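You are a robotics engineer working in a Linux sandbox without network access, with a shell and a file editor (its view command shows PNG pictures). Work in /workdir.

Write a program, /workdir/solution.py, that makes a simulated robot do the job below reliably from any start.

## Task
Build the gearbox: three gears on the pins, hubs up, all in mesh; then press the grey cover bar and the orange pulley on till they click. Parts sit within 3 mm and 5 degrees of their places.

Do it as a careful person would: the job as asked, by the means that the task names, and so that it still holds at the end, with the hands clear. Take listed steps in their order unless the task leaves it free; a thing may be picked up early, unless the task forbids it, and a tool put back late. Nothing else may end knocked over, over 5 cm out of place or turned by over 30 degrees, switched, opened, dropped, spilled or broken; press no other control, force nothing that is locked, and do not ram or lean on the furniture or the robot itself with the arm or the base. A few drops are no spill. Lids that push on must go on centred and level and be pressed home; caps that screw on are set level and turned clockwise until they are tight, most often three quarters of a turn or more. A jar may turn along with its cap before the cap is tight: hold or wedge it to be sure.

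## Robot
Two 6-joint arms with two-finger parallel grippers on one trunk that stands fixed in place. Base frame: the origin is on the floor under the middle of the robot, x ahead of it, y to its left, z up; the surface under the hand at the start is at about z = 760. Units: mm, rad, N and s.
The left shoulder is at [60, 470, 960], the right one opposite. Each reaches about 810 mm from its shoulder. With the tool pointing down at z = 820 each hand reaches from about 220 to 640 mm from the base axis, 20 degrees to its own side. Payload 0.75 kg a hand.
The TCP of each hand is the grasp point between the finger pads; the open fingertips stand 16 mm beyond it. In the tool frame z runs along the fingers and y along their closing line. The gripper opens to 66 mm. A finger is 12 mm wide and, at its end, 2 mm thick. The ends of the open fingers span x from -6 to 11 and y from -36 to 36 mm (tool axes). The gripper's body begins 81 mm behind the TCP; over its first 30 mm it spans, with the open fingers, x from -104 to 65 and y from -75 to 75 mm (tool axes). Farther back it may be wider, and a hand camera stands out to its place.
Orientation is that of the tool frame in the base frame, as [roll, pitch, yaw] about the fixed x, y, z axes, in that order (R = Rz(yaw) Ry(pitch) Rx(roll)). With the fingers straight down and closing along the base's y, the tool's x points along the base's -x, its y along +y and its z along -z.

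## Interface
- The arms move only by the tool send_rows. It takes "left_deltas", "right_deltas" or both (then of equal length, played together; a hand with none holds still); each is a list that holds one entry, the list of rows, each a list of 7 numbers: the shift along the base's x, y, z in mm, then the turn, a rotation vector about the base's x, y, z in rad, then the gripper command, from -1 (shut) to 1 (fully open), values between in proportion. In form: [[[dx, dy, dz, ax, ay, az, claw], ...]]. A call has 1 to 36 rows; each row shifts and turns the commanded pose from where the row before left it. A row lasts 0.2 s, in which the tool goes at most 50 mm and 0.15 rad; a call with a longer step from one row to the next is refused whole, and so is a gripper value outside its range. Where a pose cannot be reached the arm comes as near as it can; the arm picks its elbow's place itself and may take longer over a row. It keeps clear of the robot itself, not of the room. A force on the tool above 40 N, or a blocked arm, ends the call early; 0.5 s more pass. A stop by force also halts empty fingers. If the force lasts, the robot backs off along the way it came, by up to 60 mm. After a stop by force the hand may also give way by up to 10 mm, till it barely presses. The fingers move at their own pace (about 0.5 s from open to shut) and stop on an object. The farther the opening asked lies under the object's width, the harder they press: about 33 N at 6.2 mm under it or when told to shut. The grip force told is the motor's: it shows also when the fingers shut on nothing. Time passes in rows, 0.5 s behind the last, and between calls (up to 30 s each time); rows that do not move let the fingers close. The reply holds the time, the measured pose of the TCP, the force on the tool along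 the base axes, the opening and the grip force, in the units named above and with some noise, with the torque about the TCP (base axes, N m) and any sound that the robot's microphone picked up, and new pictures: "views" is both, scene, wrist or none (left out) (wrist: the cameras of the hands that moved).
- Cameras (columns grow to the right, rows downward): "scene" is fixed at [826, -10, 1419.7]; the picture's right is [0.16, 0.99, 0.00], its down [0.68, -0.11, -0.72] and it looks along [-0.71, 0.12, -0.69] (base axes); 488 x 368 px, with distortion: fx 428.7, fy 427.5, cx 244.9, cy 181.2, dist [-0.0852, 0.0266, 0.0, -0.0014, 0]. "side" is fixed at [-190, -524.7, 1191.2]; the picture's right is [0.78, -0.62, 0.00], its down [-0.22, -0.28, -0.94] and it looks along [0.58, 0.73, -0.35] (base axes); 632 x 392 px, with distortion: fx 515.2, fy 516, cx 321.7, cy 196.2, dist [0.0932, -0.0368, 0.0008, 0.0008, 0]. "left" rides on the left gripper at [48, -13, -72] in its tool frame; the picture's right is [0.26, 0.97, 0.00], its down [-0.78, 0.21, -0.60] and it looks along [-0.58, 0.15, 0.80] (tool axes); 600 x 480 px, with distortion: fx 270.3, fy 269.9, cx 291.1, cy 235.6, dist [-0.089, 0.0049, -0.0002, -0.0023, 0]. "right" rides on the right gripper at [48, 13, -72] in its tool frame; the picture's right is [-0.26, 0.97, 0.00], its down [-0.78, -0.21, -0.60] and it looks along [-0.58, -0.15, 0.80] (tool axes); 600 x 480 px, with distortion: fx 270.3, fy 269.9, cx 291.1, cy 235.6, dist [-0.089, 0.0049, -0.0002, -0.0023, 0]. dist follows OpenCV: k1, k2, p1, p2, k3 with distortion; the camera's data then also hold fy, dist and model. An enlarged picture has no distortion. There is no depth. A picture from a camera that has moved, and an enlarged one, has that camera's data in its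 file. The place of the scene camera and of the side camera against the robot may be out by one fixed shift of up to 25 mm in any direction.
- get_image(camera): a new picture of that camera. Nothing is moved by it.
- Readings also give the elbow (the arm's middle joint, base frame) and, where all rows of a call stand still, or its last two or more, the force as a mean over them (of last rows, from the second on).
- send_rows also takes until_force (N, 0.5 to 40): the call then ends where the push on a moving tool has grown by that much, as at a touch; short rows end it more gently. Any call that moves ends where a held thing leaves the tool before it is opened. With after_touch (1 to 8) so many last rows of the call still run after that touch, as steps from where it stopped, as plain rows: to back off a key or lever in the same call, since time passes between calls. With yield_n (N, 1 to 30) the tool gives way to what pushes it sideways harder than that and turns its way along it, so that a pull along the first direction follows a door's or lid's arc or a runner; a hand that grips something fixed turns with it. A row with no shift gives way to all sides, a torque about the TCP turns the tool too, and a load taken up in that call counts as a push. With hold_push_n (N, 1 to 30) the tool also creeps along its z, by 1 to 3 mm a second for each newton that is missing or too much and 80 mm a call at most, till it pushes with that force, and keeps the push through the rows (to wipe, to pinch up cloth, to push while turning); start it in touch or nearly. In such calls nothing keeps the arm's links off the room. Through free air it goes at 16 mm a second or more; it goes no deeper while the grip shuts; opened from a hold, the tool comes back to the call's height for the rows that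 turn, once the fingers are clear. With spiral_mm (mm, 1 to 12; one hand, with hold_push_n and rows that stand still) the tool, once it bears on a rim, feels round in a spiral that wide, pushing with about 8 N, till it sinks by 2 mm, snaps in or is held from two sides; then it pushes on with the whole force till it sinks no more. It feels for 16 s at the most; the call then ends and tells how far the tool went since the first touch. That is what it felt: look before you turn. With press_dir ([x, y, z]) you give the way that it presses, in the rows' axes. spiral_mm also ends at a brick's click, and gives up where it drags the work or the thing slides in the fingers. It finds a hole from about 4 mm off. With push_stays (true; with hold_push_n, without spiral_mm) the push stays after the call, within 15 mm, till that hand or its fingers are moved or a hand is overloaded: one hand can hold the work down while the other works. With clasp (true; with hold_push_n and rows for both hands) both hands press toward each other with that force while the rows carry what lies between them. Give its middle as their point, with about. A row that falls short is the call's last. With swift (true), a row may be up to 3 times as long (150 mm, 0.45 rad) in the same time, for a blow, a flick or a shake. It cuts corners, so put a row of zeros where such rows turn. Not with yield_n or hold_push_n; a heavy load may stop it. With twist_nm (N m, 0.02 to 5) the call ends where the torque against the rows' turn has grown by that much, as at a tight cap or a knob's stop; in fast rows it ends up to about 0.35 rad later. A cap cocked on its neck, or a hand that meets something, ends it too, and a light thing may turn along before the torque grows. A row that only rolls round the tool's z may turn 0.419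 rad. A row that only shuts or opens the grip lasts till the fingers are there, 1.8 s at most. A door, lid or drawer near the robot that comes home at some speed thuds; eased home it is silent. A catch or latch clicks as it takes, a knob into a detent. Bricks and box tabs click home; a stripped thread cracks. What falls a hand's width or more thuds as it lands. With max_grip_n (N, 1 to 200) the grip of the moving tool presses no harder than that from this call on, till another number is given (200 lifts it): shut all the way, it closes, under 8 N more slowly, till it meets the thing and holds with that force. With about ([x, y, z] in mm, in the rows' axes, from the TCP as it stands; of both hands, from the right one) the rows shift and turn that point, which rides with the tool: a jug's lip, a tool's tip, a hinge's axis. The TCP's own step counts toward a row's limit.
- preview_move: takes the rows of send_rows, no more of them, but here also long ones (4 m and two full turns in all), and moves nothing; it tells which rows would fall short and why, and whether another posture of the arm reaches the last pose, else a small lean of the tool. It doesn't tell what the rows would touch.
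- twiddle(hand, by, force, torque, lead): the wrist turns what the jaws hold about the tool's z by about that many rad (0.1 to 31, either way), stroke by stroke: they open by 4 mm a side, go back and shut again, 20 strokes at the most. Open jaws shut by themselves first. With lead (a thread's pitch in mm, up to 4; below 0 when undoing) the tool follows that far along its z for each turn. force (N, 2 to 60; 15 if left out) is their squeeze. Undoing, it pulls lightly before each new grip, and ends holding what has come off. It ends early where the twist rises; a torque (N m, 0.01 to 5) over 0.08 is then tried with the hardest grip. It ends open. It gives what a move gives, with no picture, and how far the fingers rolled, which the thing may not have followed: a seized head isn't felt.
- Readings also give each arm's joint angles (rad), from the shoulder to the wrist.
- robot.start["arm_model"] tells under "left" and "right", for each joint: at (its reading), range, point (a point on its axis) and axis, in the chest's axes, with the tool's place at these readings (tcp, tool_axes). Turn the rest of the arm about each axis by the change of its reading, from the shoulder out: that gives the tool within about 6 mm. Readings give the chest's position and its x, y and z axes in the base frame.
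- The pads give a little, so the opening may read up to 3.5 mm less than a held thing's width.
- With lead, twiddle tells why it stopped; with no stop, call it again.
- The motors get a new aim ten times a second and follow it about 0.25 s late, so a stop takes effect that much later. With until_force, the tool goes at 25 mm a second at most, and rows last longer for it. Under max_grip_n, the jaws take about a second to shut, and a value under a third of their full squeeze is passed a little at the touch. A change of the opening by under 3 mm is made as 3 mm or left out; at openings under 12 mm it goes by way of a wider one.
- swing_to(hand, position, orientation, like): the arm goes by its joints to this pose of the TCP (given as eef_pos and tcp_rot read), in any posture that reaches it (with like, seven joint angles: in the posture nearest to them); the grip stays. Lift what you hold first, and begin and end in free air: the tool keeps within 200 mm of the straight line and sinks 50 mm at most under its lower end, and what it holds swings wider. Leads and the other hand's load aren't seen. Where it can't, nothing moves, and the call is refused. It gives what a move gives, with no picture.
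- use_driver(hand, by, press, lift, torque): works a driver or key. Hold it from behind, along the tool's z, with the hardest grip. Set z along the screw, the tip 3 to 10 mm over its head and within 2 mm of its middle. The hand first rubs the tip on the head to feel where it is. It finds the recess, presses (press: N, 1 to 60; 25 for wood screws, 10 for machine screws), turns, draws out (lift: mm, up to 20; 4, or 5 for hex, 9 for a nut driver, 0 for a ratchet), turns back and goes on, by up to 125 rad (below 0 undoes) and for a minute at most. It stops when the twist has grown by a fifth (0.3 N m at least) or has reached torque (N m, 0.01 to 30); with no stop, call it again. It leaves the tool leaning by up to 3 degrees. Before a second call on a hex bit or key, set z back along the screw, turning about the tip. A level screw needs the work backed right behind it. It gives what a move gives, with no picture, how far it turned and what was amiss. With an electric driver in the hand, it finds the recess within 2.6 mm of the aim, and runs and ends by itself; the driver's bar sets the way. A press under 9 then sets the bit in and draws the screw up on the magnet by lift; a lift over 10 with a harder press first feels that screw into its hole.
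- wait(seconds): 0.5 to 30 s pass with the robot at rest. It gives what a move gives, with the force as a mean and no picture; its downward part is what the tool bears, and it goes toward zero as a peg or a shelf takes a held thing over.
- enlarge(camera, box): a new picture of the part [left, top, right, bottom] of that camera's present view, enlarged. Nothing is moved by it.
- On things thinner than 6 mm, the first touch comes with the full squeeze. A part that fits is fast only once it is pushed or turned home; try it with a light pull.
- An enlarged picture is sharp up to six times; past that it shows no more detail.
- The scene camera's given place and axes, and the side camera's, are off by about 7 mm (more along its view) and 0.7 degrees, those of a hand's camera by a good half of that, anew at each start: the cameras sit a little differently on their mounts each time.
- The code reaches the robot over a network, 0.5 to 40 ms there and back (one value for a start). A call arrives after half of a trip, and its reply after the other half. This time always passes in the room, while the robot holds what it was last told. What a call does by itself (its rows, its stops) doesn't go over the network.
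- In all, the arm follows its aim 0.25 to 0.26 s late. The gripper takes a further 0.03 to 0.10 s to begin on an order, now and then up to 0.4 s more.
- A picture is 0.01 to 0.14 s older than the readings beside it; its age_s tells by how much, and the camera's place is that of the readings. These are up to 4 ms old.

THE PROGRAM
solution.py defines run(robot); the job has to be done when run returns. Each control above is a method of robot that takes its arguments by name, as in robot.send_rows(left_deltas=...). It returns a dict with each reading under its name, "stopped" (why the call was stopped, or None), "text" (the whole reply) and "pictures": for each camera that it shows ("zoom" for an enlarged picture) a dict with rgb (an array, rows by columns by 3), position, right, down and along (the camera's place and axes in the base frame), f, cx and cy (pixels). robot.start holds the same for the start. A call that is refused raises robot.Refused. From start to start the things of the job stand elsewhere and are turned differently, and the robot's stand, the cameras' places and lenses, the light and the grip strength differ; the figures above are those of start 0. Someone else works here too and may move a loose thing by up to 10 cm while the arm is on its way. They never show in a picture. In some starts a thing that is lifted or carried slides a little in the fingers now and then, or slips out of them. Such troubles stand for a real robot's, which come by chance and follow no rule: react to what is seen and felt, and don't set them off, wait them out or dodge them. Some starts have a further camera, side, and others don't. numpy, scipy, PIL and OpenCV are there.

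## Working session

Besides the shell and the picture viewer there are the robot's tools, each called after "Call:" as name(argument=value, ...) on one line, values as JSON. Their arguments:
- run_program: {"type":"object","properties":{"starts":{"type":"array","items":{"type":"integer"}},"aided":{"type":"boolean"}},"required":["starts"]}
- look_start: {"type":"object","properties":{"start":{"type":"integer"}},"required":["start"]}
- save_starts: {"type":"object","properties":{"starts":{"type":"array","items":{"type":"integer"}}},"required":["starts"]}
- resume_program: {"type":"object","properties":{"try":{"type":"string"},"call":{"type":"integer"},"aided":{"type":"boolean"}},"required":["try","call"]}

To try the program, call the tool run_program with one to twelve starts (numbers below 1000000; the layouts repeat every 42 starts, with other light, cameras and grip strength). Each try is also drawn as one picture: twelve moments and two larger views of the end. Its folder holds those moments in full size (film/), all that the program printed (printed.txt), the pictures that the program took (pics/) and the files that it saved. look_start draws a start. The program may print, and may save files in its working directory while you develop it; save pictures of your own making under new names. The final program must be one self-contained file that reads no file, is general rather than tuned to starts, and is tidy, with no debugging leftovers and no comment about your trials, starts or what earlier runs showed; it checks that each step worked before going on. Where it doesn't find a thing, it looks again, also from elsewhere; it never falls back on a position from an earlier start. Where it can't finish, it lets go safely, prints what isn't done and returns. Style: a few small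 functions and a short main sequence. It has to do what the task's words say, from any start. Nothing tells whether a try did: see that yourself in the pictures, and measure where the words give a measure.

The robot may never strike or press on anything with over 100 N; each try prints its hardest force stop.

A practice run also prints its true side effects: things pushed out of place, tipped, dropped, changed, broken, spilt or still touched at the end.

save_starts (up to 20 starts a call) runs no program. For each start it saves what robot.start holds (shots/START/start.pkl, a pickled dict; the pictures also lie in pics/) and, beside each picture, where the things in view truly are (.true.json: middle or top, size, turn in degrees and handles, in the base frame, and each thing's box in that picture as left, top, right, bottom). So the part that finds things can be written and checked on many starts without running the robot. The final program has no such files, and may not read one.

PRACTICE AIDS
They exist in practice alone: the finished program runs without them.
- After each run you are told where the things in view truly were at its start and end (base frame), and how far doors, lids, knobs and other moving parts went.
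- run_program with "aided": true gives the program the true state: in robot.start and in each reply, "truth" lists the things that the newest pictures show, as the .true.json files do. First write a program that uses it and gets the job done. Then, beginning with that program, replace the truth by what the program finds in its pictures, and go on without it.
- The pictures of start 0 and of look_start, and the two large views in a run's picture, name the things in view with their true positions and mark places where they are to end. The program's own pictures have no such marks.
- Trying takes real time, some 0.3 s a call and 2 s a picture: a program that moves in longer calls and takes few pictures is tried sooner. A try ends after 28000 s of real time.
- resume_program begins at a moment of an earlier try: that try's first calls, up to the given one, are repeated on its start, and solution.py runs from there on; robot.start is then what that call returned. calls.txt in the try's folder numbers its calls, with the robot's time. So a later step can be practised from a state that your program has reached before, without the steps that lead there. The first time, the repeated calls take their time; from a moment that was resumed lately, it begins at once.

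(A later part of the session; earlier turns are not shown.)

Call:
run_program(starts=[0], aided=true)

```text
start 0: the program ran to its end; ended at 152 s after 119 calls; force stops 0; side effects: gear small is still touched; picture: runs/013_start0/film.png
truly, at the start (base frame, mm): gearbox base middle [349.0, 6.0, 794.0], turned -108.0 degrees; white gear middle [283.0, -140.0, 768.0], turned 37.0 degrees; red gear middle [411.0, 170.0, 768.0], turned 39.0 degrees; blue gear middle [408.0, 276.0, 776.0], turned 179.0 degrees; cover bar middle [255.0, 77.0, 764.0], turned -92.0 degrees; pulley middle [433.0, -122.0, 766.0], turned 89.0 degrees; green practice board middle [495.0, 15.0, 774.0], turned -90.0 degrees; steel board holder middle [495.0, 15.0, 767.0], turned -90.0 degrees; soldering iron middle [561.0, -105.0, 799.0], turned -90.0 degrees; soldering iron rest middle [560.0, -90.0, 783.0], turned -90.0 degrees; tester contact spring middle [521.0, 232.0, 785.0], slid to -0.0 (shut 0.0, open 2.0); first bay contact spring middle [576.0, 80.0, 791.0], slid to -0.0 (shut 0.0, open 2.0); test button middle [526.0, 188.0, 780.0], slid to -0.0 (shut 0.0, open 2.0); yellow battery tester middle [545.0, 205.0, 774.0], turned -94.0 degrees; white battery charger middle [620.0, 65.0, 777.0], turned -88.0 degrees; yellow bell button middle [552.0, 373.0, 779.0], slid to -0.0 (shut 0.0, open 2.0)
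truly, at the end (base frame, mm): gearbox base middle [346.0, 1.0, 794.0], turned -108.0 degrees; white gear middle [355.0, 33.0, 831.0], turned 40.0 degrees; red gear middle [411.0, 170.0, 768.0], turned 39.0 degrees; blue gear middle [408.0, 276.0, 776.0], turned 179.0 degrees; cover bar middle [255.0, 77.0, 764.0], turned -92.0 degrees; pulley middle [433.0, -122.0, 766.0], turned 89.0 degrees; green practice board middle [495.0, 15.0, 774.0], turned -90.0 degrees; steel board holder middle [495.0, 15.0, 767.0], turned -90.0 degrees; first bay contact spring middle [576.0, 80.0, 791.0], slid to -0.0 (shut 0.0, open 2.0); test button middle [526.0, 188.0, 780.0], slid to -0.0 (shut 0.0, open 2.0); soldering iron rest middle [560.0, -90.0, 783.0], turned -90.0 degrees; tester contact spring middle [521.0, 232.0, 785.0], slid to -0.0 (shut 0.0, open 2.0); yellow battery tester middle [545.0, 205.0, 774.0], turned -94.0 degrees; soldering iron middle [561.0, -105.0, 799.0], turned -90.0 degrees; white battery charger middle [620.0, 65.0, 777.0], turned -88.0 degrees; yellow bell button middle [552.0, 373.0, 779.0], slid to -0.0 (shut 0.0, open 2.0)
truly, parts that move: tester contact spring slides from 0 (shut) to 2 (open) mm: -0 at the start, -0 to -0 on the way, -0 at the end; first bay contact spring slides from 0 (shut) to 2 (open) mm: -0 at the start, -0 to -0 on the way, -0 at the end; test button slides from 0 (shut) to 2 (open) mm: -0 at the start, -0 to -0 on the way, -0 at the end; yellow bell button slides from 0 (shut) to 2 (open) mm: -0 at the start, -0 to -0 on the way, -0 at the end; servo dial turns from 0 (shut) to 180 (open) degrees: 0 at the start, 0 to 0 on the way, 0 at the end; motor switch slides from 0 (shut) to 12 (open) mm: 0 at the start, 0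 to 0 on the way, 0 at the end
fingers 0.9772727272727273 [ 7.8  -0.49 13.86]
seen 0.7289360761642456 1.0 [ 281.23 -150.62  760.16] [-0.68  0.94 42.43]
25 moved [ 0.68 -0.9   0.39] [ 0.06 -0.13 42.3 ] 0.991304347826087
   err [ -3.33   1.48 -31.84] [-1.28 -0.14  0.16] [0.5 1.4 2.1]
8 moved [ 0.45 -0.51 -0.23] [-0.14  0.06 42.19] 1.0
   err [-1.05  1.53 -8.6 ] [ 0.05 -0.13 -0.49] [-0.5  0.   2.6]
0 moved [-0.72  0.29 -0.27] [-0.04 -0.01 42.52] 0.9942196531791907
   err [-0.78 -0.92 -0.17] [-0.09 -0.19 -0.22] [0.2 1.5 2.6]
shut 11.9 33.1 stopped=None | 
held 0.8703703703703703 [-0.45 -0.22  0.78] [-0.16 -0.09  0.48] 11.9
base 0.6010928961748634 [348.26  -2.1  758.48] [  -1.01    0.65 -104.95]
hover [ 0.55 -1.9  33.14] [-0.11  0.26]
hover [ 0.23  1.7  35.53] [-0.17 -0.2 ]
hover [-0.38  0.84 35.12] [-0.14  0.38]
3 IN  [-0.59  0.19 28.99] [ 0.12 -0.07] [2.1 6.3 2.2]
3 out [ 0.49  0.59 31.87] [ 0.03 -1.09] [-1.  -1.7  4.8]
3 out [-0.2   1.46 31.2 ] [-0.03 -0.76] [3.9 4.9 7.5]
3 out [-2.13 -1.6  31.53] [-0.23  1.14] [2.4 4.8 6.8]
3 out [-0.78  0.19 31.91] [0.15 1.1 ] [1.9 3.6 4.7]
3 out [ 1.29  1.69 31.73] [ 0.32 -0.5 ] [-0.8 -0.2  5.6]
3 out [ 0.55 -2.73 31.67] [-0.16  0.07] [2.5 3.3 6.9]
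3 out [-0.24  1.4  31.85] [0.2  0.33] [3.  4.4 6.7]
3 out [-1.2  -2.95 31.86] [0.07 0.01] [3.  5.5 8.2]
3 out [-0.85  1.26 33.13] [-0.04  2.51] [-1.6 -2.8  5.4]
8 out [ 0.82  1.29 33.78] [0.56 0.44] [2.9 7.1 8.3]
8 out [ 0.3  -1.26 33.69] [ 0.07 -0.95] [1.4 2.7 9.7]
8 out [-0.04  0.84 33.86] [-0.19 -0.73] [2.7 4.9 9.5]
8 out [ 0.25 -1.36 33.59] [-0.24 -0.95] [-0.1  1.1  6.3]
8 out [ 0.28  0.15 33.65] [ 0.09 -0.12] [2.8 5.7 7.6]
8 out [-0.4  -0.58 33.49] [-0.13 -0.54] [1.1 3.4 7.8]
8 out [-0.2  -0.56 33.49] [-0.18  0.01] [1.2 3.4 4.5]
8 out [-0.44  1.92 33.96] [-0.16  0.47] [0.7 3.1 6.4]
8 out [ 0.01  2.19 34.05] [-0.04  0.15] [2.9 6.  6.3]
8 out [ 0.65 -1.74 33.59] [ 0.27 -0.83] [0.1 1.3 4.4]
20 out [-0.93 -1.21 34.4 ] [-0.07 -0.07] [2.3 2.4 2.2]
20 out [-0.92 -0.37 34.53] [-0.01  0.23] [0.4 1.7 3.2]
20 out [-0.05 -0.74 33.58] [-0.25 -0.26] [2.  3.4 6. ]
20 out [ 0.04  0.18 33.6 ] [0.18 0.25] [2.9 5.5 6.2]
20 out [ 0.11 -0.21 33.51] [ 0.01 -0.11] [0.9 2.1 4.7]
20 out [-1.2  -0.26 33.64] [0.09 0.1 ] [3.7 7.6 6.9]
20 out [-0.67  0.95 33.94] [-0.32  0.19] [-3.5 -5.3  4.7]
20 out [-0.45 -0.89 33.53] [-0.26 -0.5 ] [1.8 4.2 9.4]
20 out [ 0.39 -2.04 33.41] [ 0.19 -0.43] [4.8 6.8 7.5]
20 out [ 0.5   0.02 33.32] [-0.27  0.18] [1.8 4.  6. ]
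```

```bash
cd /workdir && ls -la . src dev runs && cat mk.sh && cat src/a_geo.py src/b_shapes.py
```

```text
.:
total 88
drwxr-xr-x 10 agent agent  4096 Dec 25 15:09 .
drwxr-xr-x 22 root  root   4096 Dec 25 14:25 ..
drwxr-xr-x  2 agent agent  4096 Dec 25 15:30 __pycache__
drwxr-xr-x  2 agent agent  4096 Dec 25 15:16 dev
-rw-r--r--  1 agent agent   464 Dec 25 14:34 m.py
-rwxr-xr-x  1 agent agent   102 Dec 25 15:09 mk.sh
-rw-r--r--  1 agent agent   448 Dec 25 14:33 mont.py
drwxr-xr-x  2 agent agent  4096 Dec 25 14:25 pics
drwxr-xr-x 13 agent agent  4096 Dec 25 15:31 runs
drwxr-xr-x 42 agent agent  4096 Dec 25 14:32 shots
-rw-r--r--  1 agent agent 30195 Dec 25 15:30 solution.py
drwxr-xr-x  2 agent agent  4096 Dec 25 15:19 src
drwxr-xr-x  3 agent agent  4096 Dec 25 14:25 start0
-rw-r--r--  1 agent agent   663 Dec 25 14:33 tab.py
drwxr-xr-x  2 agent agent  4096 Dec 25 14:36 v

dev:
total 100
drwxr-xr-x  2 agent agent 4096 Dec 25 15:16 .
drwxr-xr-x 10 agent agent 4096 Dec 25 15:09 ..
-rw-r--r--  1 agent agent  714 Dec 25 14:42 an1.py
-rw-r--r--  1 agent agent  571 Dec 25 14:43 an2.py
-rw-r--r--  1 agent agent 1476 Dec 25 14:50 an3.py
-rw-r--r--  1 agent agent  915 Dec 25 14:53 an4.py
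-rw-r--r--  1 agent agent  647 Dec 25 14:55 an5.py
-rw-r--r--  1 agent agent 2399 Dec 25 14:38 ba0.py
-rw-r--r--  1 agent agent  416 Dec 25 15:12 c1.py
-rw-r--r--  1 agent agent 2832 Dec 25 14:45 cal_base.py
-rw-r--r--  1 agent agent 2828 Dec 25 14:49 cal_fing.py
-rw-r--r--  1 agent agent 2352 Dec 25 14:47 cal_gear.py
-rw-r--r--  1 agent agent 2348 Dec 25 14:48 cal_rest.py
-rw-r--r--  1 agent agent 1620 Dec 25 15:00 col.py
-rw-r--r--  1 agent agent 1901 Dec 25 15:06 dbg.py
-rw-r--r--  1 agent agent 1056 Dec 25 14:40 exp_common.py
-rw-r--r--  1 agent agent 1464 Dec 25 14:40 kin.py
-rw-r--r--  1 agent agent 1120 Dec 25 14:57 reach.py
-rw-r--r--  1 agent agent  597 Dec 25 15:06 t1.py
-rw-r--r--  1 agent agent  773 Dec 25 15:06 t2.py
-rw-r--r--  1 agent agent  576 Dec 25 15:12 t3.py
-rw-r--r--  1 agent agent  620 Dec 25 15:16 t4.py
-rw-r--r--  1 agent agent 1071 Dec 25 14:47 unwrap.py
-rw-r--r--  1 agent agent 5365 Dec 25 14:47 vis0.py

runs:
total 52
drwxr-xr-x 13 agent agent 4096 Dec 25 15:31 .
drwxr-xr-x 10 agent agent 4096 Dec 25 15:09 ..
drwxr-xr-x  3 agent agent 4096 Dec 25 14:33 003_start3
drwxr-xr-x  4 agent agent 4096 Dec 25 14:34 004_start0
drwxr-xr-x  4 agent agent 4096 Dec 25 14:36 005_start0
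drwxr-xr-x  4 agent agent 4096 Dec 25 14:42 006_start0
drwxr-xr-x  4 agent agent 4096 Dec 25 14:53 007_start0
drwxr-xr-x  4 agent agent 4096 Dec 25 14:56 008_start0
drwxr-xr-x  4 agent agent 4096 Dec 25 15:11 009_start0
drwxr-xr-x  4 agent agent 4096 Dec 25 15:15 010_start0
drwxr-xr-x  4 agent agent 4096 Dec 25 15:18 011_start0
drwxr-xr-x  4 agent agent 4096 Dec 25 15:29 012_start0
drwxr-xr-x  4 agent agent 4096 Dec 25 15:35 013_start0

src:
total 56
drwxr-xr-x  2 agent agent 4096 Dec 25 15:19 .
drwxr-xr-x 10 agent agent 4096 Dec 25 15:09 ..
-rw-r--r--  1 agent agent 2756 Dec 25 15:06 a_geo.py
-rw-r--r--  1 agent agent 6897 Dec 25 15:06 b_shapes.py
-rw-r--r--  1 agent agent 8616 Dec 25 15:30 c_vision.py
-rw-r--r--  1 agent agent 6875 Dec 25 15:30 d_arm.py
-rw-r--r--  1 agent agent 1516 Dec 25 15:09 x_dbg.py
-rw-r--r--  1 agent agent 3915 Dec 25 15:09 x_exp1.py
-rw-r--r--  1 agent agent  980 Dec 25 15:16 x_exp2.py
-rw-r--r--  1 agent agent 3535 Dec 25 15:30 x_exp3.py
#!/bin/sh
cd /workdir/src; cat [a-w]_*.py "$@" > ../solution.py; python3 -m py_compile ../solution.py
"""Builds the gearbox: three gears on their pins, then the cover bar and the pulley pressed on.

Every pose is a 4x4 matrix in mm. A part's frame lies in the middle of its underside; a hand's
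frame lies between its fingertips. Poses are measured by fitting edge models to the pictures.
"""
import itertools

import cv2
import numpy as np
from numpy.linalg import inv, norm
from scipy.spatial import ConvexHull
from scipy.spatial.transform import Rotation

TABLE = 760.0
UP = np.array([0.0, 0.0, 1.0])


class Trouble(Exception):
    """A step did not work out."""


# ---------------------------------------------------------------- geometry

def unit(v):
    return v / (norm(v, axis=-1, keepdims=True) + 1e-12)


def pose(shift=(0, 0, 0), turn=(0, 0, 0)):
    """The pose with this position and this rotation vector."""
    T = np.eye(4)
    T[:3, :3] = cv2.Rodrigues(np.array(turn, float))[0]
    T[:3, 3] = shift
    return T


def flat(x=0.0, y=0.0, z=0.0, yaw=0.0):
    return pose((x, y, z), (0, 0, yaw))


def about(point, turn):
    return pose(point, turn) @ pose(-np.asarray(point))


def apply(T, points):
    return np.asarray(points, float) @ T[:3, :3].T + T[:3, 3]


def turn_of(T):
    return Rotation.from_matrix(T[:3, :3]).as_rotvec()


def yaw_of(T):
    return np.arctan2(T[1, 0], T[0, 0])


def tilt_of(T):
    return np.arccos(np.clip(T[2, 2], -1, 1))


def wrap(angle, period=2 * np.pi):
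    return (angle + period / 2) % period - period / 2


class Solid:
    """A convex body, given by its corners."""

    def __init__(self, corners):
        self.corners = np.array(corners, float)
        self.planes = np.unique(ConvexHull(self.corners).equations.round(6), axis=0)

    def distance(self, points):
        return (points @ self.planes[:, :3].T + self.planes[:, 3]).max(-1)

    def hides(self, eye, points, margin):
        a = self.planes[:, :3] @ eye + self.planes[:, 3] - margin
        b = points @ self.planes[:, :3].T + self.planes[:, 3] - margin
        t = a / (a - b + 1e-12)
        enter = np.where(a > 0, np.where(b > 0, 2, t), 0).max(-1)
        return enter < np.where((a <= 0) & (b > 0), t, 1).min(-1)


def cylinder(x, r, z0, z1):
    a = np.arange(20) * np.pi / 10
    return Solid([(x + r * np.cos(t), r * np.sin(t), z) for t in a for z in (z0, z1)])


def block(xs, ys, zs):
    return Solid(list(itertools.product(xs, ys, zs)))


def hidden(eye, points, bodies, margin):
    """Which points lie behind one of the bodies, each a pair of a pose and its solids."""
    out = np.zeros(points.shape[:-1], bool)
    for T, solids in bodies:
        local_eye, local = apply(inv(T), eye), apply(inv(T), points)
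        for solid in solids:
            out |= solid.hides(local_eye, local, margin)
    return out


# ---------------------------------------------------------------- edge models
# An edge point is a row of: place, direction, outward normal, and the cue, which is the way
# that the colour inside differs from the colour outside (zero where any difference will do).

ANY, LIGHT, DARK = np.zeros(3), np.ones(3) / 3, -np.ones(3) / 3
BRASS = np.array([0.6, 0.3, -0.9])


def edge_rows(points, directions, normals, cue):
    return np.hstack(np.broadcast_arrays(points, directions, normals, cue))


def ring(x, z, r, cue, y=0.0):
    a = np.linspace(0, 2 * np.pi, max(14, int(6 * r)), endpoint=False)
    normals = np.c_[np.cos(a), np.sin(a), 0 * a]
    return edge_rows([x, y, z] + r * normals, np.cross(UP, normals), normals, cue)


def line(start, end, normal, cue, gap=1.5):
    start, end = np.array(start, float), np.array(end, float)
    n = max(2, int(norm(end - start) / gap))
    points = start + (np.arange(n)[:, None] + 0.5) / n * (end - start)
    return edge_rows(points, unit(end - start), np.array(normal, float), cue)


def flanks(eye, start, end, r, cue, facing=(), gap=1.5):
    """The outline of a rod as seen from the eye; of a rounded edge, the side that is open."""
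    axis = unit(np.subtract(end, start))
    sight = eye - start - axis * ((eye - start) @ axis)
    near = min(r / norm(sight), 1)
    rows = [np.zeros((0, 12))]
    for side in (1, -1):
        n = unit(sight) * near + side * np.cross(axis, unit(sight)) * np.sqrt(1 - near ** 2)
        if all(n @ np.array(f) > 0 for f in facing):
            rows.append(line(start + r * n, end + r * n, n, cue, gap))
    return np.vstack(rows)


def tooth_outline(count):
    """Corners of a toothed wheel of module 1, as complex numbers."""
    root, tip = count / 2 - 1.1 + 0.9j, count / 2 + 1 + 0.41j
    tooth = np.array([np.conj(root), np.conj(tip), tip, root])
    return (tooth * np.exp(2j * np.pi * np.arange(count) / count)[:, None]).ravel()


def teeth(count, z, cue):
    corners = tooth_outline(count)
    sides = np.roll(corners, -1) - corners
    side = np.repeat(np.arange(len(corners)), np.tile([2, 1, 2, 1], count))
    p = corners[side] + sides[side] * np.tile([0.3, 0.7, 0.5, 0.3, 0.7, 0.5], count)
    directions = unit(np.c_[sides.real, sides.imag, 0 * sides.real])[side]
    return edge_rows(np.c_[p.real, p.imag, z + 0 * p.real], directions, np.cross(directions, UP), cue)


class Shape:
    """What is known of a thing: `tint` is how its colour stands out from the bench, `face` the
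    height of its broad top, `seat` its place on the base and `grip` the width it is held by."""
    teeth = 0
    round = True

    def __init__(self, name, tint, face, solids, seat=None, grip=None):
        self.name, self.tint, self.face, self.solids = name, np.array(tint), face, solids
        self.seat, self.grip = seat, grip
        self.corners = np.vstack([solid.corners for solid in solids])
        self.radius = norm(self.corners[:, :2], axis=1).max()


class Gear(Shape):
    def __init__(self, name, tint, count, x, z, shaft=False):
        hub = [cylinder(0, 6, 5, 20), cylinder(0, 4.45, 20, 32)] if shaft else [cylinder(0, 8, 5, 16)]
        solids = [cylinder(0, count / 2, 0, 5)] + hub
        super().__init__(name, tint, 5, solids, flat(x, 0, z), 12 if shaft else 14)
        self.teeth, self.shaft = count, shaft
        self.rim = teeth(count, 5, self.tint)

    def edges(self, eye):
        if self.shaft:
            return np.vstack([self.rim, flanks(eye, (0, 0, 6), (0, 0, 20), 6, ANY),
                              flanks(eye, (0, 0, 22), (0, 0, 31), 4.45, ANY), ring(0, 33, 3.5, ANY)])
        return np.vstack([self.rim, ring(0, 16, 2.25, DARK)])


class Pulley(Shape):
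    def edges(self, eye):
        return np.vstack([ring(0, 12, 17, ANY), ring(0, 12, 4.74, ANY), ring(0, 0, 17, ANY)])


class Bar(Shape):
    round = False
    holes = ((-71, 3.03), (-28, 2.16), (1, 2.16), (34, 6.4), (72, 3.03))

    def edges(self, eye):
        rows = [ring(x, 8, r, ANY) for x, r in self.holes]
        for s in (1, -1):
            rows += [line((-80, 12 * s, 8), (80, 12 * s, 8), (0, s, 0), ANY, 3),
                     line((80 * s, -12, 8), (80 * s, 12, 8), (s, 0, 0), ANY)]
        return np.vstack(rows)


class Base(Shape):
    round = False
    pins = ((-28, 32), (1, 39), (34, 46))
    posts = (-71, 72)

    def __init__(self):
        solids = [block((-82, 82), (-34, 34), (0, 29)), cylinder(-52, 7, 30, 37.5)]
        for x, collar in self.pins:
            solids += [cylinder(x, 2, collar, 62), cylinder(x, 4.85, 30, collar - 0.4)]
        for x in self.posts:
            solids += [cylinder(x, 5, 30, 56), cylinder(x, 2.95, 56, 67)]
        super().__init__('base', DARK * 1.5, 30, solids)

    def edges(self, eye):
        rows = []
        for x, collar in self.pins:
            foot, top = ring(x, 30, 4.85, BRASS), ring(x, collar - 0.4, 4.85, BRASS)
            towards = (foot[:, 6:9] * (eye - foot[:, :3])).sum(1) > 0
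            rows += [foot[towards], top[~towards], ring(x, 63.2, 1.2, LIGHT),
                     flanks(eye, (x, 0, collar + 1), (x, 0, 60), 2, ANY),
                     flanks(eye, (x, 0, 30.3), (x, 0, collar - 0.7), 4.85, BRASS)]
        for x in self.posts:
            rows += [flanks(eye, (x, 0, 31), (x, 0, 54.5), 5, ANY), flanks(eye, (x, 0, 58), (x, 0, 65), 2.95, ANY)]
        for s in (1, -1):
            rows += [flanks(eye, (-80, 32 * s, 27), (80, 32 * s, 27), 3, DARK, [(0, s, 0), UP], 3.5),
                     flanks(eye, (80 * s, -32, 27), (80 * s, 32, 27), 3, DARK, [(s, 0, 0), UP], 3)]
            for t in (1, -1):
                rows += [ring(75 * s, 30.45, 2.2, LIGHT, 28 * t),
                         flanks(eye, (80 * s, 32 * t, 6), (80 * s, 32 * t, 27), 3, DARK, [(s, 0, 0), (0, t, 0)], 2)]
        return np.vstack(rows)


BASE = Base()
WHITE = Gear('white gear', (-0.6, 0, 1.6), 36, -28, 32)
RED = Gear('red gear', (0.8, -0.8, 0), 44, 1, 39)
BLUE = Gear('blue gear', (-0.7, 0, 0.7), 52, 34, 46, shaft=True)
BAR = Bar('cover bar', (-1.5, 0, 1.7), 8, [block((-80, 80), (-12, 12), (0, 8))], flat(0, 0, 58), 24)
PULLEY = Pulley('pulley', (0.5, 0.3, -0.8), 12, [cylinder(0, 17, 0, 12)], flat(34, 0, 66), 34)
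PARTS = (WHITE, RED, BLUE, BAR, PULLEY)


def fingers(width):
    """The two fingers as solids in the hand's frame."""
    half = width / 2
    return [Solid([(x, s * (half + y), -t) for t in (0, 62)
                   for x in (-5 - 0.4 * t, 5 + 0.22 * t) for y in (0, 1.6 + 0.45 * t)]) for s in (1, -1)]


def finger_edges(eye, width):
    rows = []
    for s in (1, -1):
        y = s * width / 2
        rows.append(line((5, y + 1.6 * s, 0), (10, y + 12.35 * s, -25), (0, s, 0), DARK))
        if s * (y - eye[1]) > 6:
            rows += [line((-5, y, 0), (-14.25, y + 2.5 * s, -25), (-0.3, -s, 0), DARK),
                     line((-4.9, y, 0), (4.9, y, 0), (0, -s, 0), DARK, 1)]
    return np.vstack(rows)
```

```bash
cd /workdir && cat src/c_vision.py
```

```text
# ---------------------------------------------------------------- vision

class View:
    """One picture without distortion, its camera's pose and the bodies that stand in the way."""

    def __init__(self, picture):
        self.f = np.array([picture['f'], picture.get('fy', picture['f'])])
        self.c = np.array([picture['cx'], picture['cy']])
        rgb = np.ascontiguousarray(picture['rgb'])
        if 'dist' in picture:
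            K = np.array([[self.f[0], 0, self.c[0]], [0, self.f[1], self.c[1]], [0, 0, 1]])
            rgb = cv2.undistort(rgb, K, np.array(picture['dist'], float))
        self.image = cv2.GaussianBlur(rgb.astype(np.float32), (0, 0), 0.7)
        self.size = np.array(rgb.shape[1::-1])
        axes = Rotation.from_matrix(np.array([picture[k] for k in ('right', 'down', 'along')]).T)
        self.pose = pose(picture['position'], axes.as_rotvec())
        self.blockers = []

    @property
    def eye(self):
        return self.pose[:3, 3]

    def pixels(self, points):
        local = apply(inv(self.pose), points)
        return local[..., :2] / np.maximum(local[..., 2:], 1) * self.f + self.c

    def colours(self, pixels):
        grid = pixels.reshape(len(pixels), -1, 2).clip(-9, 9999).astype(np.float32)
        found = cv2.remap(self.image, grid, None, cv2.INTER_LINEAR, borderMode=cv2.BORDER_REPLICATE)
        return found.reshape(pixels.shape[:-1] + (3,))

    def shows(self, points):
        pixels = self.pixels(points)
        inside = ((pixels > 3) & (pixels < self.size - 4)).all(-1)
        return inside & ~hidden(self.eye, points, self.blockers, 0.8)

    def grain(self, point):
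        """The size of a pixel at this point, in mm."""
        return max(apply(inv(self.pose), point)[2], 20) / self.f[0]


def scan(view, shape, T, span, step, guesses, outlines, count=1):
    """Slides the shape's outline in each guessed pose over the plane of its top face, within
    span of T, and returns the best matches as pairs of score and pose."""
    plane = T @ flat(z=shape.face)
    eye = apply(inv(plane), view.eye)
    half = int((1.2 * shape.radius + (0.5 if shape.teeth and step < 1 else 25)) / step)
    reach = (np.broadcast_to(span, 2) / step).astype(int)
    x, y = np.meshgrid(*[np.arange(-r - half, r + half + 1) * step for r in reach])
    points = apply(plane, np.dstack([x, y, 0 * x]))
    colours = cv2.GaussianBlur(view.colours(view.pixels(points)), (0, 0), 1.0)
    slope = np.array(np.gradient(colours @ shape.tint)) / (colours.mean(2) + 30)
    slope *= cv2.erode(view.shows(points).astype(np.uint8), np.ones((3, 3))) / (norm(slope, axis=0) + 0.03)
    inflow = -(np.gradient(slope[0], axis=0) + np.gradient(slope[1], axis=1)).astype(np.float32)
    best, which = -np.ones(2 * reach[::-1] + 1), np.zeros(2 * reach[::-1] + 1, int)
    for i, guess in enumerate(guesses):
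        mask = np.zeros((2 * half + 1, 2 * half + 1), np.uint8)
        for corners in outlines:
            ray = apply(inv(plane) @ guess, corners) - eye
            polygon = (((eye - ray * eye[2] / ray[:, 2:])[:, :2] / step + half) * 16).astype(np.int32)
            convex = np.ptp(corners[:, 2]) > 0
            cv2.fillPoly(mask, [cv2.convexHull(polygon) if convex else polygon], 255, cv2.LINE_8, 4)
        mask = cv2.GaussianBlur(mask.astype(np.float32) / 255, (0, 0), 0.6)
        score = cv2.matchTemplate(inflow, mask, cv2.TM_CCORR) / (norm(np.gradient(mask), axis=0).sum() + 1)
        which[score > best] = i
        best = np.maximum(best, score)
    found = []
    for _ in range(count):
        row, col = np.unravel_index(best.argmax(), best.shape)
        shift = plane[:3, :2] @ ((col, row) - reach) * step
        found.append((best[row, col], pose(shift) @ guesses[which[row, col]]))
        gap = 8 if step > 1 else 3
        best[max(row - gap, 0):row + gap + 1, max(col - gap, 0):col + gap + 1] = -1
    return found


def variants(view, shape, T, yaws, depths, tilts=(0,)):
    """T turned, moved along the line of sight by fractions of its distance, and tilted."""
    centre = apply(T, (0, 0, shape.face))
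    sight = centre - view.eye
    across = unit(np.cross(sight, T[:3, 2]))
    return [pose(sight * depth) @ about(centre, across * tilt) @ T @ flat(yaw=yaw)
            for yaw in yaws for depth in depths for tilt in tilts]


def spot(view, shape, T, span, count=3):
    """Likely poses of a shape that lies on the bench within span of T, with their scores."""
    yaws = [0] if shape.round else np.arange(36) * np.pi / 36
    guesses = variants(view, shape, T, yaws, (-0.06, 0, 0.06))
    return scan(view, shape, T, span, 2.0 if shape.round else 3.0, guesses, [s.corners for s in shape.solids], count)


def match(view, T, edges, reach):
    """For each edge point, the plane through the eye that holds the nearest like edge, and a weight."""
    points = apply(T, edges[:, :3])
    uv = view.pixels(points)
    along = unit(view.pixels(points + 0.1 * edges[:, 3:6] @ T[:3, :3].T) - uv)
    out = along[:, ::-1] * (1, -1)
    out *= np.sign(((view.pixels(points + 0.1 * edges[:, 6:9] @ T[:3, :3].T) - uv) * out).sum(1))[:, None]
    k = int(reach / view.grain(points.mean(0))) + 2
    steps = np.arange(-k - 2.0, k + 3)
    strip = uv[:, None, None] + steps[:, None, None] * out[:, None, None] + np.c_[[-1, 0, 1]] * along[:, None, None]
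    profile = view.colours(strip).mean(2)
    change = (profile[:, :-2] - profile[:, 2:]) / (profile.mean((1, 2), keepdims=True) + 60)
    cue = edges[:, None, 9:]
    answer = np.where(cue.any(2), (change * cue).sum(2), norm(change, axis=2) / 1.7)
    i = (answer[:, 1:-1] * (1 - 0.5 * (steps[2:-2] / k) ** 2)).argmax(1)
    before, peak, after = (answer[np.arange(len(i)), i + d] for d in range(3))
    offset = i - k + np.clip(0.5 * (before - after) / np.minimum(before - 2 * peak + after, -1e-6), -0.5, 0.5)
    seen = (uv + offset[:, None] * out - view.c) / view.f
    planes = unit(np.c_[out, -(out * seen).sum(1)]) @ view.pose[:3, :3].T
    return planes, np.clip((peak - 0.015) / 0.05, 0, 1) * (peak >= np.maximum(before, after))


def fit(view, edges_of, T, reaches, solids=(), stiffness=0.02):
    """Draws the pose T onto the picture's edges. Returns it with the share of edges that agree."""
    first, quality = T, 0.0
    for reach in reaches:
        eye = apply(inv(T), view.eye)
        edges = edges_of(eye)
        edges = edges[view.shows(apply(T, edges[:, :3])) & ~hidden(eye, edges[:, :3], [(np.eye(4), solids)], -0.1)]
        if len(edges) < 30:
            return T, 0.0
        planes, weight = match(view, T, edges, reach)
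        grain = view.grain(T[:3, 3])
        for _ in range(4):
            points = apply(T, edges[:, :3])
            centre = points.mean(0)
            miss = (planes * (points - view.eye)).sum(1)
            w = weight / (1 + (miss / max(reach / 4, grain / 2)) ** 2)
            J = np.c_[np.cross(points - centre, planes) / 50, planes]
            hold = np.r_[[stiffness] * 3, [0.01] * 3]
            drift = np.r_[50 * turn_of(T @ inv(first)), 0, 0, 0]
            d = -np.linalg.solve(J.T @ (J * w[:, None]) + np.diag(hold), J.T @ (w * miss) + hold * drift)
            T = pose(d[3:]) @ about(centre, d[:3] / 50) @ T
        quality = np.mean((np.abs(miss) < 0.12 + 0.7 * grain) & (weight > 0.3))
    strayed = norm(turn_of(T @ inv(first))) > 0.3 or norm(T[:3, 3] - first[:3, 3]) > 0.25 * norm(first[:3, 3] - view.eye)
    return (first, 0.0) if strayed else (T, quality)


def track(view, shape, T, slack=1.0):
    """Refines a pose that is known to within slack (mm)."""
    reaches = [r for r in (10, 8, 6, 4, 3, 2, 1.5, 1) if r <= slack] + [0.7, 0.5, 0.3]
    return fit(view, shape.edges, T, reaches, shape.solids)


def measure(view, shape, T):
    """Refines a rough pose, which may be off by some mm and, for a long thing, end for end."""
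    if shape.teeth:
        corners = tooth_outline(shape.teeth)
        outline = np.c_[corners.real, corners.imag, shape.face + 0 * corners.real]
        yaws = np.arange(4) * np.pi / 2 / shape.teeth
        guesses = variants(view, shape, T, yaws, np.arange(-0.09, 0.1, 0.03), (-0.06, 0, 0.06))
        starts = [(G, 1) for _, G in scan(view, shape, T, 6, 0.35, guesses, [outline], 3)]
    elif shape.round:
        starts = [(G, 1.5) for _, G in scan(view, shape, T, 8, 0.6, variants(
            view, shape, T, [0], np.arange(-0.09, 0.1, 0.03), (-0.06, 0, 0.06)), [shape.corners], 2)]
    else:
        starts = [(T @ flat(yaw=yaw), slack) for yaw in (0, np.pi) for slack in (10, 4)]
    return max((track(view, shape, G, slack) for G, slack in starts), key=lambda result: result[1])
```

```bash
cd /workdir && cat src/d_arm.py src/x_dbg.py src/x_exp3.py
```

```text
# ---------------------------------------------------------------- arms

def aim(position, yaw, lean):
    """The hand's pose with its camera behind it as it faces yaw, the fingertips leaning ahead."""
    return pose(position, (0, 0, yaw)) @ pose(turn=(0, np.pi - lean, 0))


def heading(T):
    return np.arctan2(-T[0, 1], T[1, 1])


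def raised(T, height):
    return flat(z=height) @ T


def difference(A, B):
    """The shift and the turn that take A to B."""
    return np.r_[B[:3, 3] - A[:3, 3], turn_of(B @ inv(A))]


def nudged(T, change):
    return pose(change[:3]) @ about(T[:3, 3], change[3:]) @ T


class Camera:
    """A camera that stands fixed."""

    def __init__(self, robot, name):
        self.robot, self.name = robot, name
        self.first = robot.start['pictures'][name]
        self.lens = View(self.first)

    def place(self):
        return self.lens.pose

    def develop(self, picture):
        return View(picture)

    def view(self):
        return self.develop(self.robot.get_image(camera=self.name)['pictures'][self.name])

    def zoom(self, points, margin):
        """An enlarged view of these points."""
        local = apply(inv(self.place()), points)
        xy = (local[:, :2] / np.maximum(local[:, 2:], 10)).clip(-1.3, 1.3)
        uv = xy * (1 + self.first.get('dist', [0])[0] * (xy ** 2).sum(1, keepdims=True)) * self.lens.f + self.lens.c
        pad = margin * self.lens.f[0] / max(local[:, 2].mean(), 50)
        low = np.clip(uv.min(0) - pad, 0, self.lens.size - 60)
        high = np.clip(uv.max(0) + pad, low + 59, self.lens.size - 1)
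        reply = self.robot.enlarge(camera=self.name, box=[int(v) for v in (*low, *high)])
        return self.develop(reply['pictures']['zoom'])


class Hand(Camera):
    """An arm with its gripper and camera.

    The readings are out by `skew` and `rise`, which the pictures reveal. The soft joints come to
    rest off their command by `slack`. `load` is the part that is held, at `held` in the hand's frame.
    """

    def __init__(self, robot, name):
        super().__init__(robot, name)
        self.shoulder = np.add(robot.start['chest position'], robot.start['arm_model'][name]['point'][1])
        self.tip = pose((3.3, 0, 16.5))
        self.skew, self.rise, self.slack = np.zeros(3), 0.0, np.zeros(6)
        self.claw, self.load, self.held = 1.0, None, None
        self.read(robot.start)
        self.command = self.tool
        self.mount = inv(self.tool) @ self.lens.pose

    def read(self, reply):
        turn = Rotation.from_euler('xyz', reply[self.name + '_tcp_rot']).as_rotvec()
        self.tool = pose(reply[self.name + '_eef_pos'], turn)
        self.width = reply[self.name + '_width']
        self.force = np.array(reply[self.name + '_contact_force'])
        return reply

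    @property
    def pose(self):
        return nudged(self.tool @ self.tip, (0, 0, self.rise, *self.skew))

    def place(self):
        return self.pose @ inv(self.tip) @ self.mount

    def develop(self, picture):
        view = View(picture)
        self.tool = view.pose @ inv(self.mount)
        view.pose = self.place()
        view.blockers = [(self.pose, fingers(self.width))]
        if self.load:
            view.blockers.append((self.pose @ self.held, self.load.solids))
        return view

    def level(self, T):
        """Corrects the readings by a thing that is known to lie on the bench; returns its new pose."""
        seen = inv(self.pose) @ T
        self.skew += np.cross(T[:3, 2], UP)
        self.rise += TABLE - (self.pose @ seen)[2, 3]
        return self.pose @ seen

    def bearing(self, point):
        return np.arctan2(*(point - self.shoulder)[1::-1])

    def command_for(self, goal):
        return nudged(goal, self.slack - (0, 0, self.rise, *self.skew)) @ inv(self.tip)

    def send(self, rows, **options):
        for first in range(0, len(rows), 36):
            part = [[float(v) for v in (*row, self.claw)] for row in rows[first:first + 36]]
            reply = self.read(self.robot.send_rows(**{self.name + '_deltas': [part]}, **options))
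            if reply['stopped'] or 'out of reach' in reply['text']:
                self.command = self.command_for(self.pose)
                break
        return reply

    def move(self, *goals, step=30.0, **options):
        """Goes through these poses in straight lines, by at most step (mm) a row."""
        rows = []
        for goal in map(self.command_for, goals):
            change = difference(self.command, goal)
            count = int(max(norm(change[:3]) / step, norm(change[3:]) / 0.12)) + 1
            rows += [change / count] * count
            self.command = goal
        return self.send(rows, **options)

    def open(self, width):
        self.claw = float(np.clip(width / 33 - 1, -1, 1))
        return self.send([np.zeros(6)] * 2)

    def learn(self, goal, gain=1.0):
        """Takes in how far the hand has come to rest from the goal that it was sent to."""
        self.slack += gain * difference(self.pose, goal)

    def land(self, goal, height=20.0, rows=5):
        """Comes down on the goal with every joint turning the same way each time, so that the
        joints' friction leaves the same offset and a correction carries over."""
        over = raised(goal, height)
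        ahead = self.bearing(goal[:3, 3])
        aside = about(self.shoulder, (0, 0, 0.025)) @ over
        aside = about(apply(aside, (0, 0, -216)), 0.03 * np.array([np.cos(ahead), np.sin(ahead), -1])) @ aside
        return self.move(over, over, aside, aside, over, over,
                         *[raised(goal, height * k / rows) for k in range(rows - 1, -1, -1)])

    def travel(self, goal, height=TABLE + 120):
        """Goes up, across and down to the goal, rolling the way that the wrist can."""
        start = raised(self.pose, max(height - self.pose[2, 3], 0))
        end = raised(goal, max(height - goal[2, 3], 0))
        roll = [wrap(heading(T) - self.bearing(T[:3, 3])) for T in (start, end)]
        swing = roll[1] - roll[0] + self.bearing(end[:3, 3]) - self.bearing(start[:3, 3])
        unturned = about(end[:3, 3], (0, 0, -swing)) @ end
        path = [nudged(start, difference(start, unturned) * k / 6) for k in range(1, 7)]
        path = [about(T[:3, 3], (0, 0, swing * k / 6)) @ T for k, T in enumerate(path, 1)]
        return self.move(start, *path, goal)

    def find_fingertips(self):
        """Measures where the camera sees the open fingers."""
        view = self.zoom(apply(self.pose, [(x, y, z) for x in (-14, 10) for y in (-45, 45) for z in (0, -25)]), 6)
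        view.blockers = []
        T, quality = fit(view, lambda eye: finger_edges(eye, self.width), self.pose,
                         (10, 8, 6, 4, 3, 2, 1, 1), stiffness=1e6)
        if quality > 0.5:
            self.tip = self.tip @ pose((inv(self.pose) @ T)[:3, 3])
        return quality


import pickle
np.set_printoptions(suppress=True,linewidth=200,precision=2)
NAMES={'gearbox base':BASE,'white gear':WHITE,'red gear':RED,'blue gear':BLUE,'cover bar':BAR,'pulley':PULLEY}
def truths(o): return {NAMES[t['name']]:flat(*t['centre'][:2],t['foot_top_z'][0],np.radians(t['yaw'])) for t in o.get('truth',[]) if t['name'] in NAMES}
_n=[0]
def snap(view,items,text='',sc=1.3):
    im=cv2.resize(view.image[:,:,::-1].clip(0,255).astype(np.uint8),None,fx=sc,fy=sc,interpolation=cv2.INTER_CUBIC)
    def P(p):return tuple(int(x) for x in ((np.clip(p,-3000,3000)+.5)*sc-.5)*16)
    for T,sol in view.blockers:
        for s in sol:cv2.polylines(im,[cv2.convexHull(np.array([P(p) for p in view.pixels(apply(T,s.corners))]))],True,(255,255,0),1,cv2.LINE_AA,4)
    for sh,T in items:
        eye=apply(inv(T),view.eye);E=sh.edges(eye);E=E[view.shows(apply(T,E[:,:3]))&~hidden(eye,E[:,:3],[(np.eye(4),sh.solids)],-.1)]
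        if len(E)==0:continue
        pl,w=match(view,T,E,.3);W=apply(T,E[:,:3]);ok=(np.abs((pl*(W-view.eye)).sum(1))<.12+.7*view.grain(T[:3,3]))&(w>.3)
        for p,o in zip(view.pixels(W),ok):cv2.circle(im,P(p),14,(0,255,0) if o else (255,0,255),-1,cv2.LINE_AA,4)
    cv2.putText(im,text,(4,36),0,.55,(0,255,255),1)
    cv2.imwrite(f'd{_n[0]:03d}.jpg',im);_n[0]+=1
def show(T): return f'{T[:3,3]} {np.degrees(turn_of(T))}'
def tail(o):
    t=o['text'];return f"stopped={o['stopped']} | "+' / '.join(l for l in t.split('\n') if not l.startswith(('left','right','chest','t:')) and l.strip())[:400]
def pick(hand,sh,T,lean):
    yaw=hand.bearing(T[:3,3]);zt=sh.face+1.5+5*np.sin(lean) if sh.teeth else 1.5+5*np.sin(lean)
    def grasp(T):
        y=yaw if sh.round else yaw_of(T)+(np.pi if abs(wrap(yaw_of(T)-yaw))>np.pi/2 else 0)
        return aim(T[:3,3]+[0,0,zt],y,lean)
    hand.travel(grasp(T)@pose((0,0,-90)))
    print('fingers',hand.find_fingertips(),hand.tip[:3,3])
    v=hand.view();sc,T=spot(v,sh,T,60,1)[0]
    v=hand.zoom(apply(T,sh.corners),10);T,q=measure(v,sh,T);snap(v,[(sh,T)],f'{q:.2f}');print('seen',sc,q,show(T))
    T=hand.level(T);hand.open(sh.grip+16)
    for h in (25,8,0,0):
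        G=raised(grasp(T),h);hand.land(G,15)
        v=hand.zoom(apply(T,sh.corners),6);T2,q=track(v,sh,T,1)
        if q<.7:T2,q=measure(v,sh,T)
        snap(v,[(sh,T2)],f'{q:.2f}');print(h,'moved',show(inv(flat(*T[:3,3]))@T2),q);T=hand.level(T2)
        hand.learn(G,1 if h else .6);e=inv(grasp(T))@hand.pose;print('   err',show(e),hand.force)
        if h==0 and abs(e[0,3])<1.2 and abs(e[2,3])<1 and abs(e[1,3])<2.5:break
    o=hand.open(0);print('shut',hand.width,o[hand.name+'_gripper_force'],tail(o))
    held=inv(hand.pose)@T;held[1,3]=0
    hand.move(raised(G,40),step=10)
    v=hand.zoom(apply(hand.pose@held,sh.corners),5);T2,q=measure(v,sh,hand.pose@held) if sh.round else track(v,sh,hand.pose@held,3);snap(v,[(sh,T2)],f'{q:.2f}')
    print('held',q,show(inv(held)@inv(hand.pose)@T2),hand.width)
    hand.load,hand.held=sh,inv(hand.pose)@T2
def rad(hand,B,rel):return flat(yaw=yaw_of(B)-hand.bearing(B[:3,3]))[:3,:3]@rel[:3,3]
def look(hand,B,on,slack=1.5):
    sh=hand.load;v=hand.zoom(apply(B,BASE.corners),3);v.blockers+=[(B@s.seat,s.solids) for s in on]
    B2,qb=track(v,BASE,B,slack);snap(v,[(BASE,B2)],f'{qb:.2f}')
    v=hand.zoom(apply(hand.pose@hand.held,sh.corners),3);v.blockers=v.blockers[:1];T,q=track(v,sh,hand.pose@hand.held,1)
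    if q<.6:T,q=measure(v,sh,hand.pose@hand.held)
    snap(v,[(sh,T)],f'{q:.2f}')
    d=inv(hand.held)@inv(hand.pose)@T;hand.held=inv(hand.pose)@T;dB=inv(B)@B2
    B=hand.level(B2);rel=inv(B@sh.seat)@hand.pose@hand.held
    if 0:print(f'  q {qb:.2f} {q:.2f} dB',dB[:3,3],'slid',d[:3,3],'rel',rad(hand,B,rel),np.degrees(rel[:2,2]),'F',hand.force)
    return B,rel
def place(hand,B,on,lean):
    sh=hand.load;top={WHITE:63,RED:63,BLUE:63,BAR:79,PULLEY:79}[sh]
    def goal(B,z):
        S=B@sh.seat@flat(z=z-sh.seat[2,3])
        if sh.round:
            G=S@inv(hand.held);G=about(S[:3,3],(0,0,wrap(hand.bearing(S[:3,3])-heading(G))))@G
            return G
        return S@inv(hand.held)
    hand.travel(goal(B,100)@pose((25,0,-20)))
    v=hand.view();v.blockers+=[(B@s.seat,s.solids) for s in on];B2,q=max((track(v,BASE,B,s) for s in(10,4)),key=lambda r:r[1]);snap(v,[(BASE,B2)],f'{q:.2f}');print('base',q,show(B2));B=hand.level(B2)
    hand.move(goal(B,top+15));B,rel=look(hand,B,on,4)
    for i in range(3):
        G=goal(B,69);hand.land(G);B,rel=look(hand,B,on);hand.learn(G,1/max(i,1));print('hover',rad(hand,B,rel),np.degrees(rel[:2,2]))
    for rows in(3,8,20):
      for i in range(10):
        G=goal(B,60.5);hand.land(G,26,rows);B,rel=look(hand,B,on);z=rel[2,3]+32
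        print(rows,'IN ' if z<62.5 else 'out',rad(hand,B,rel),np.degrees(rel[:2,2]),hand.force)
        hand.slack[:2]+=.3*difference(hand.pose,goal(B,60.5))[:2];hand.slack[3:]+=.3*difference(hand.pose,goal(B,60.5))[3:]
def run(robot):
    L,R=Hand(robot,'left'),Hand(robot,'right');tr=truths(robot.start)
    L.travel(aim((260,350,980),-.5,0))
    pick(R,WHITE,tr[WHITE],.1);place(R,tr[BASE],[],.1)
```

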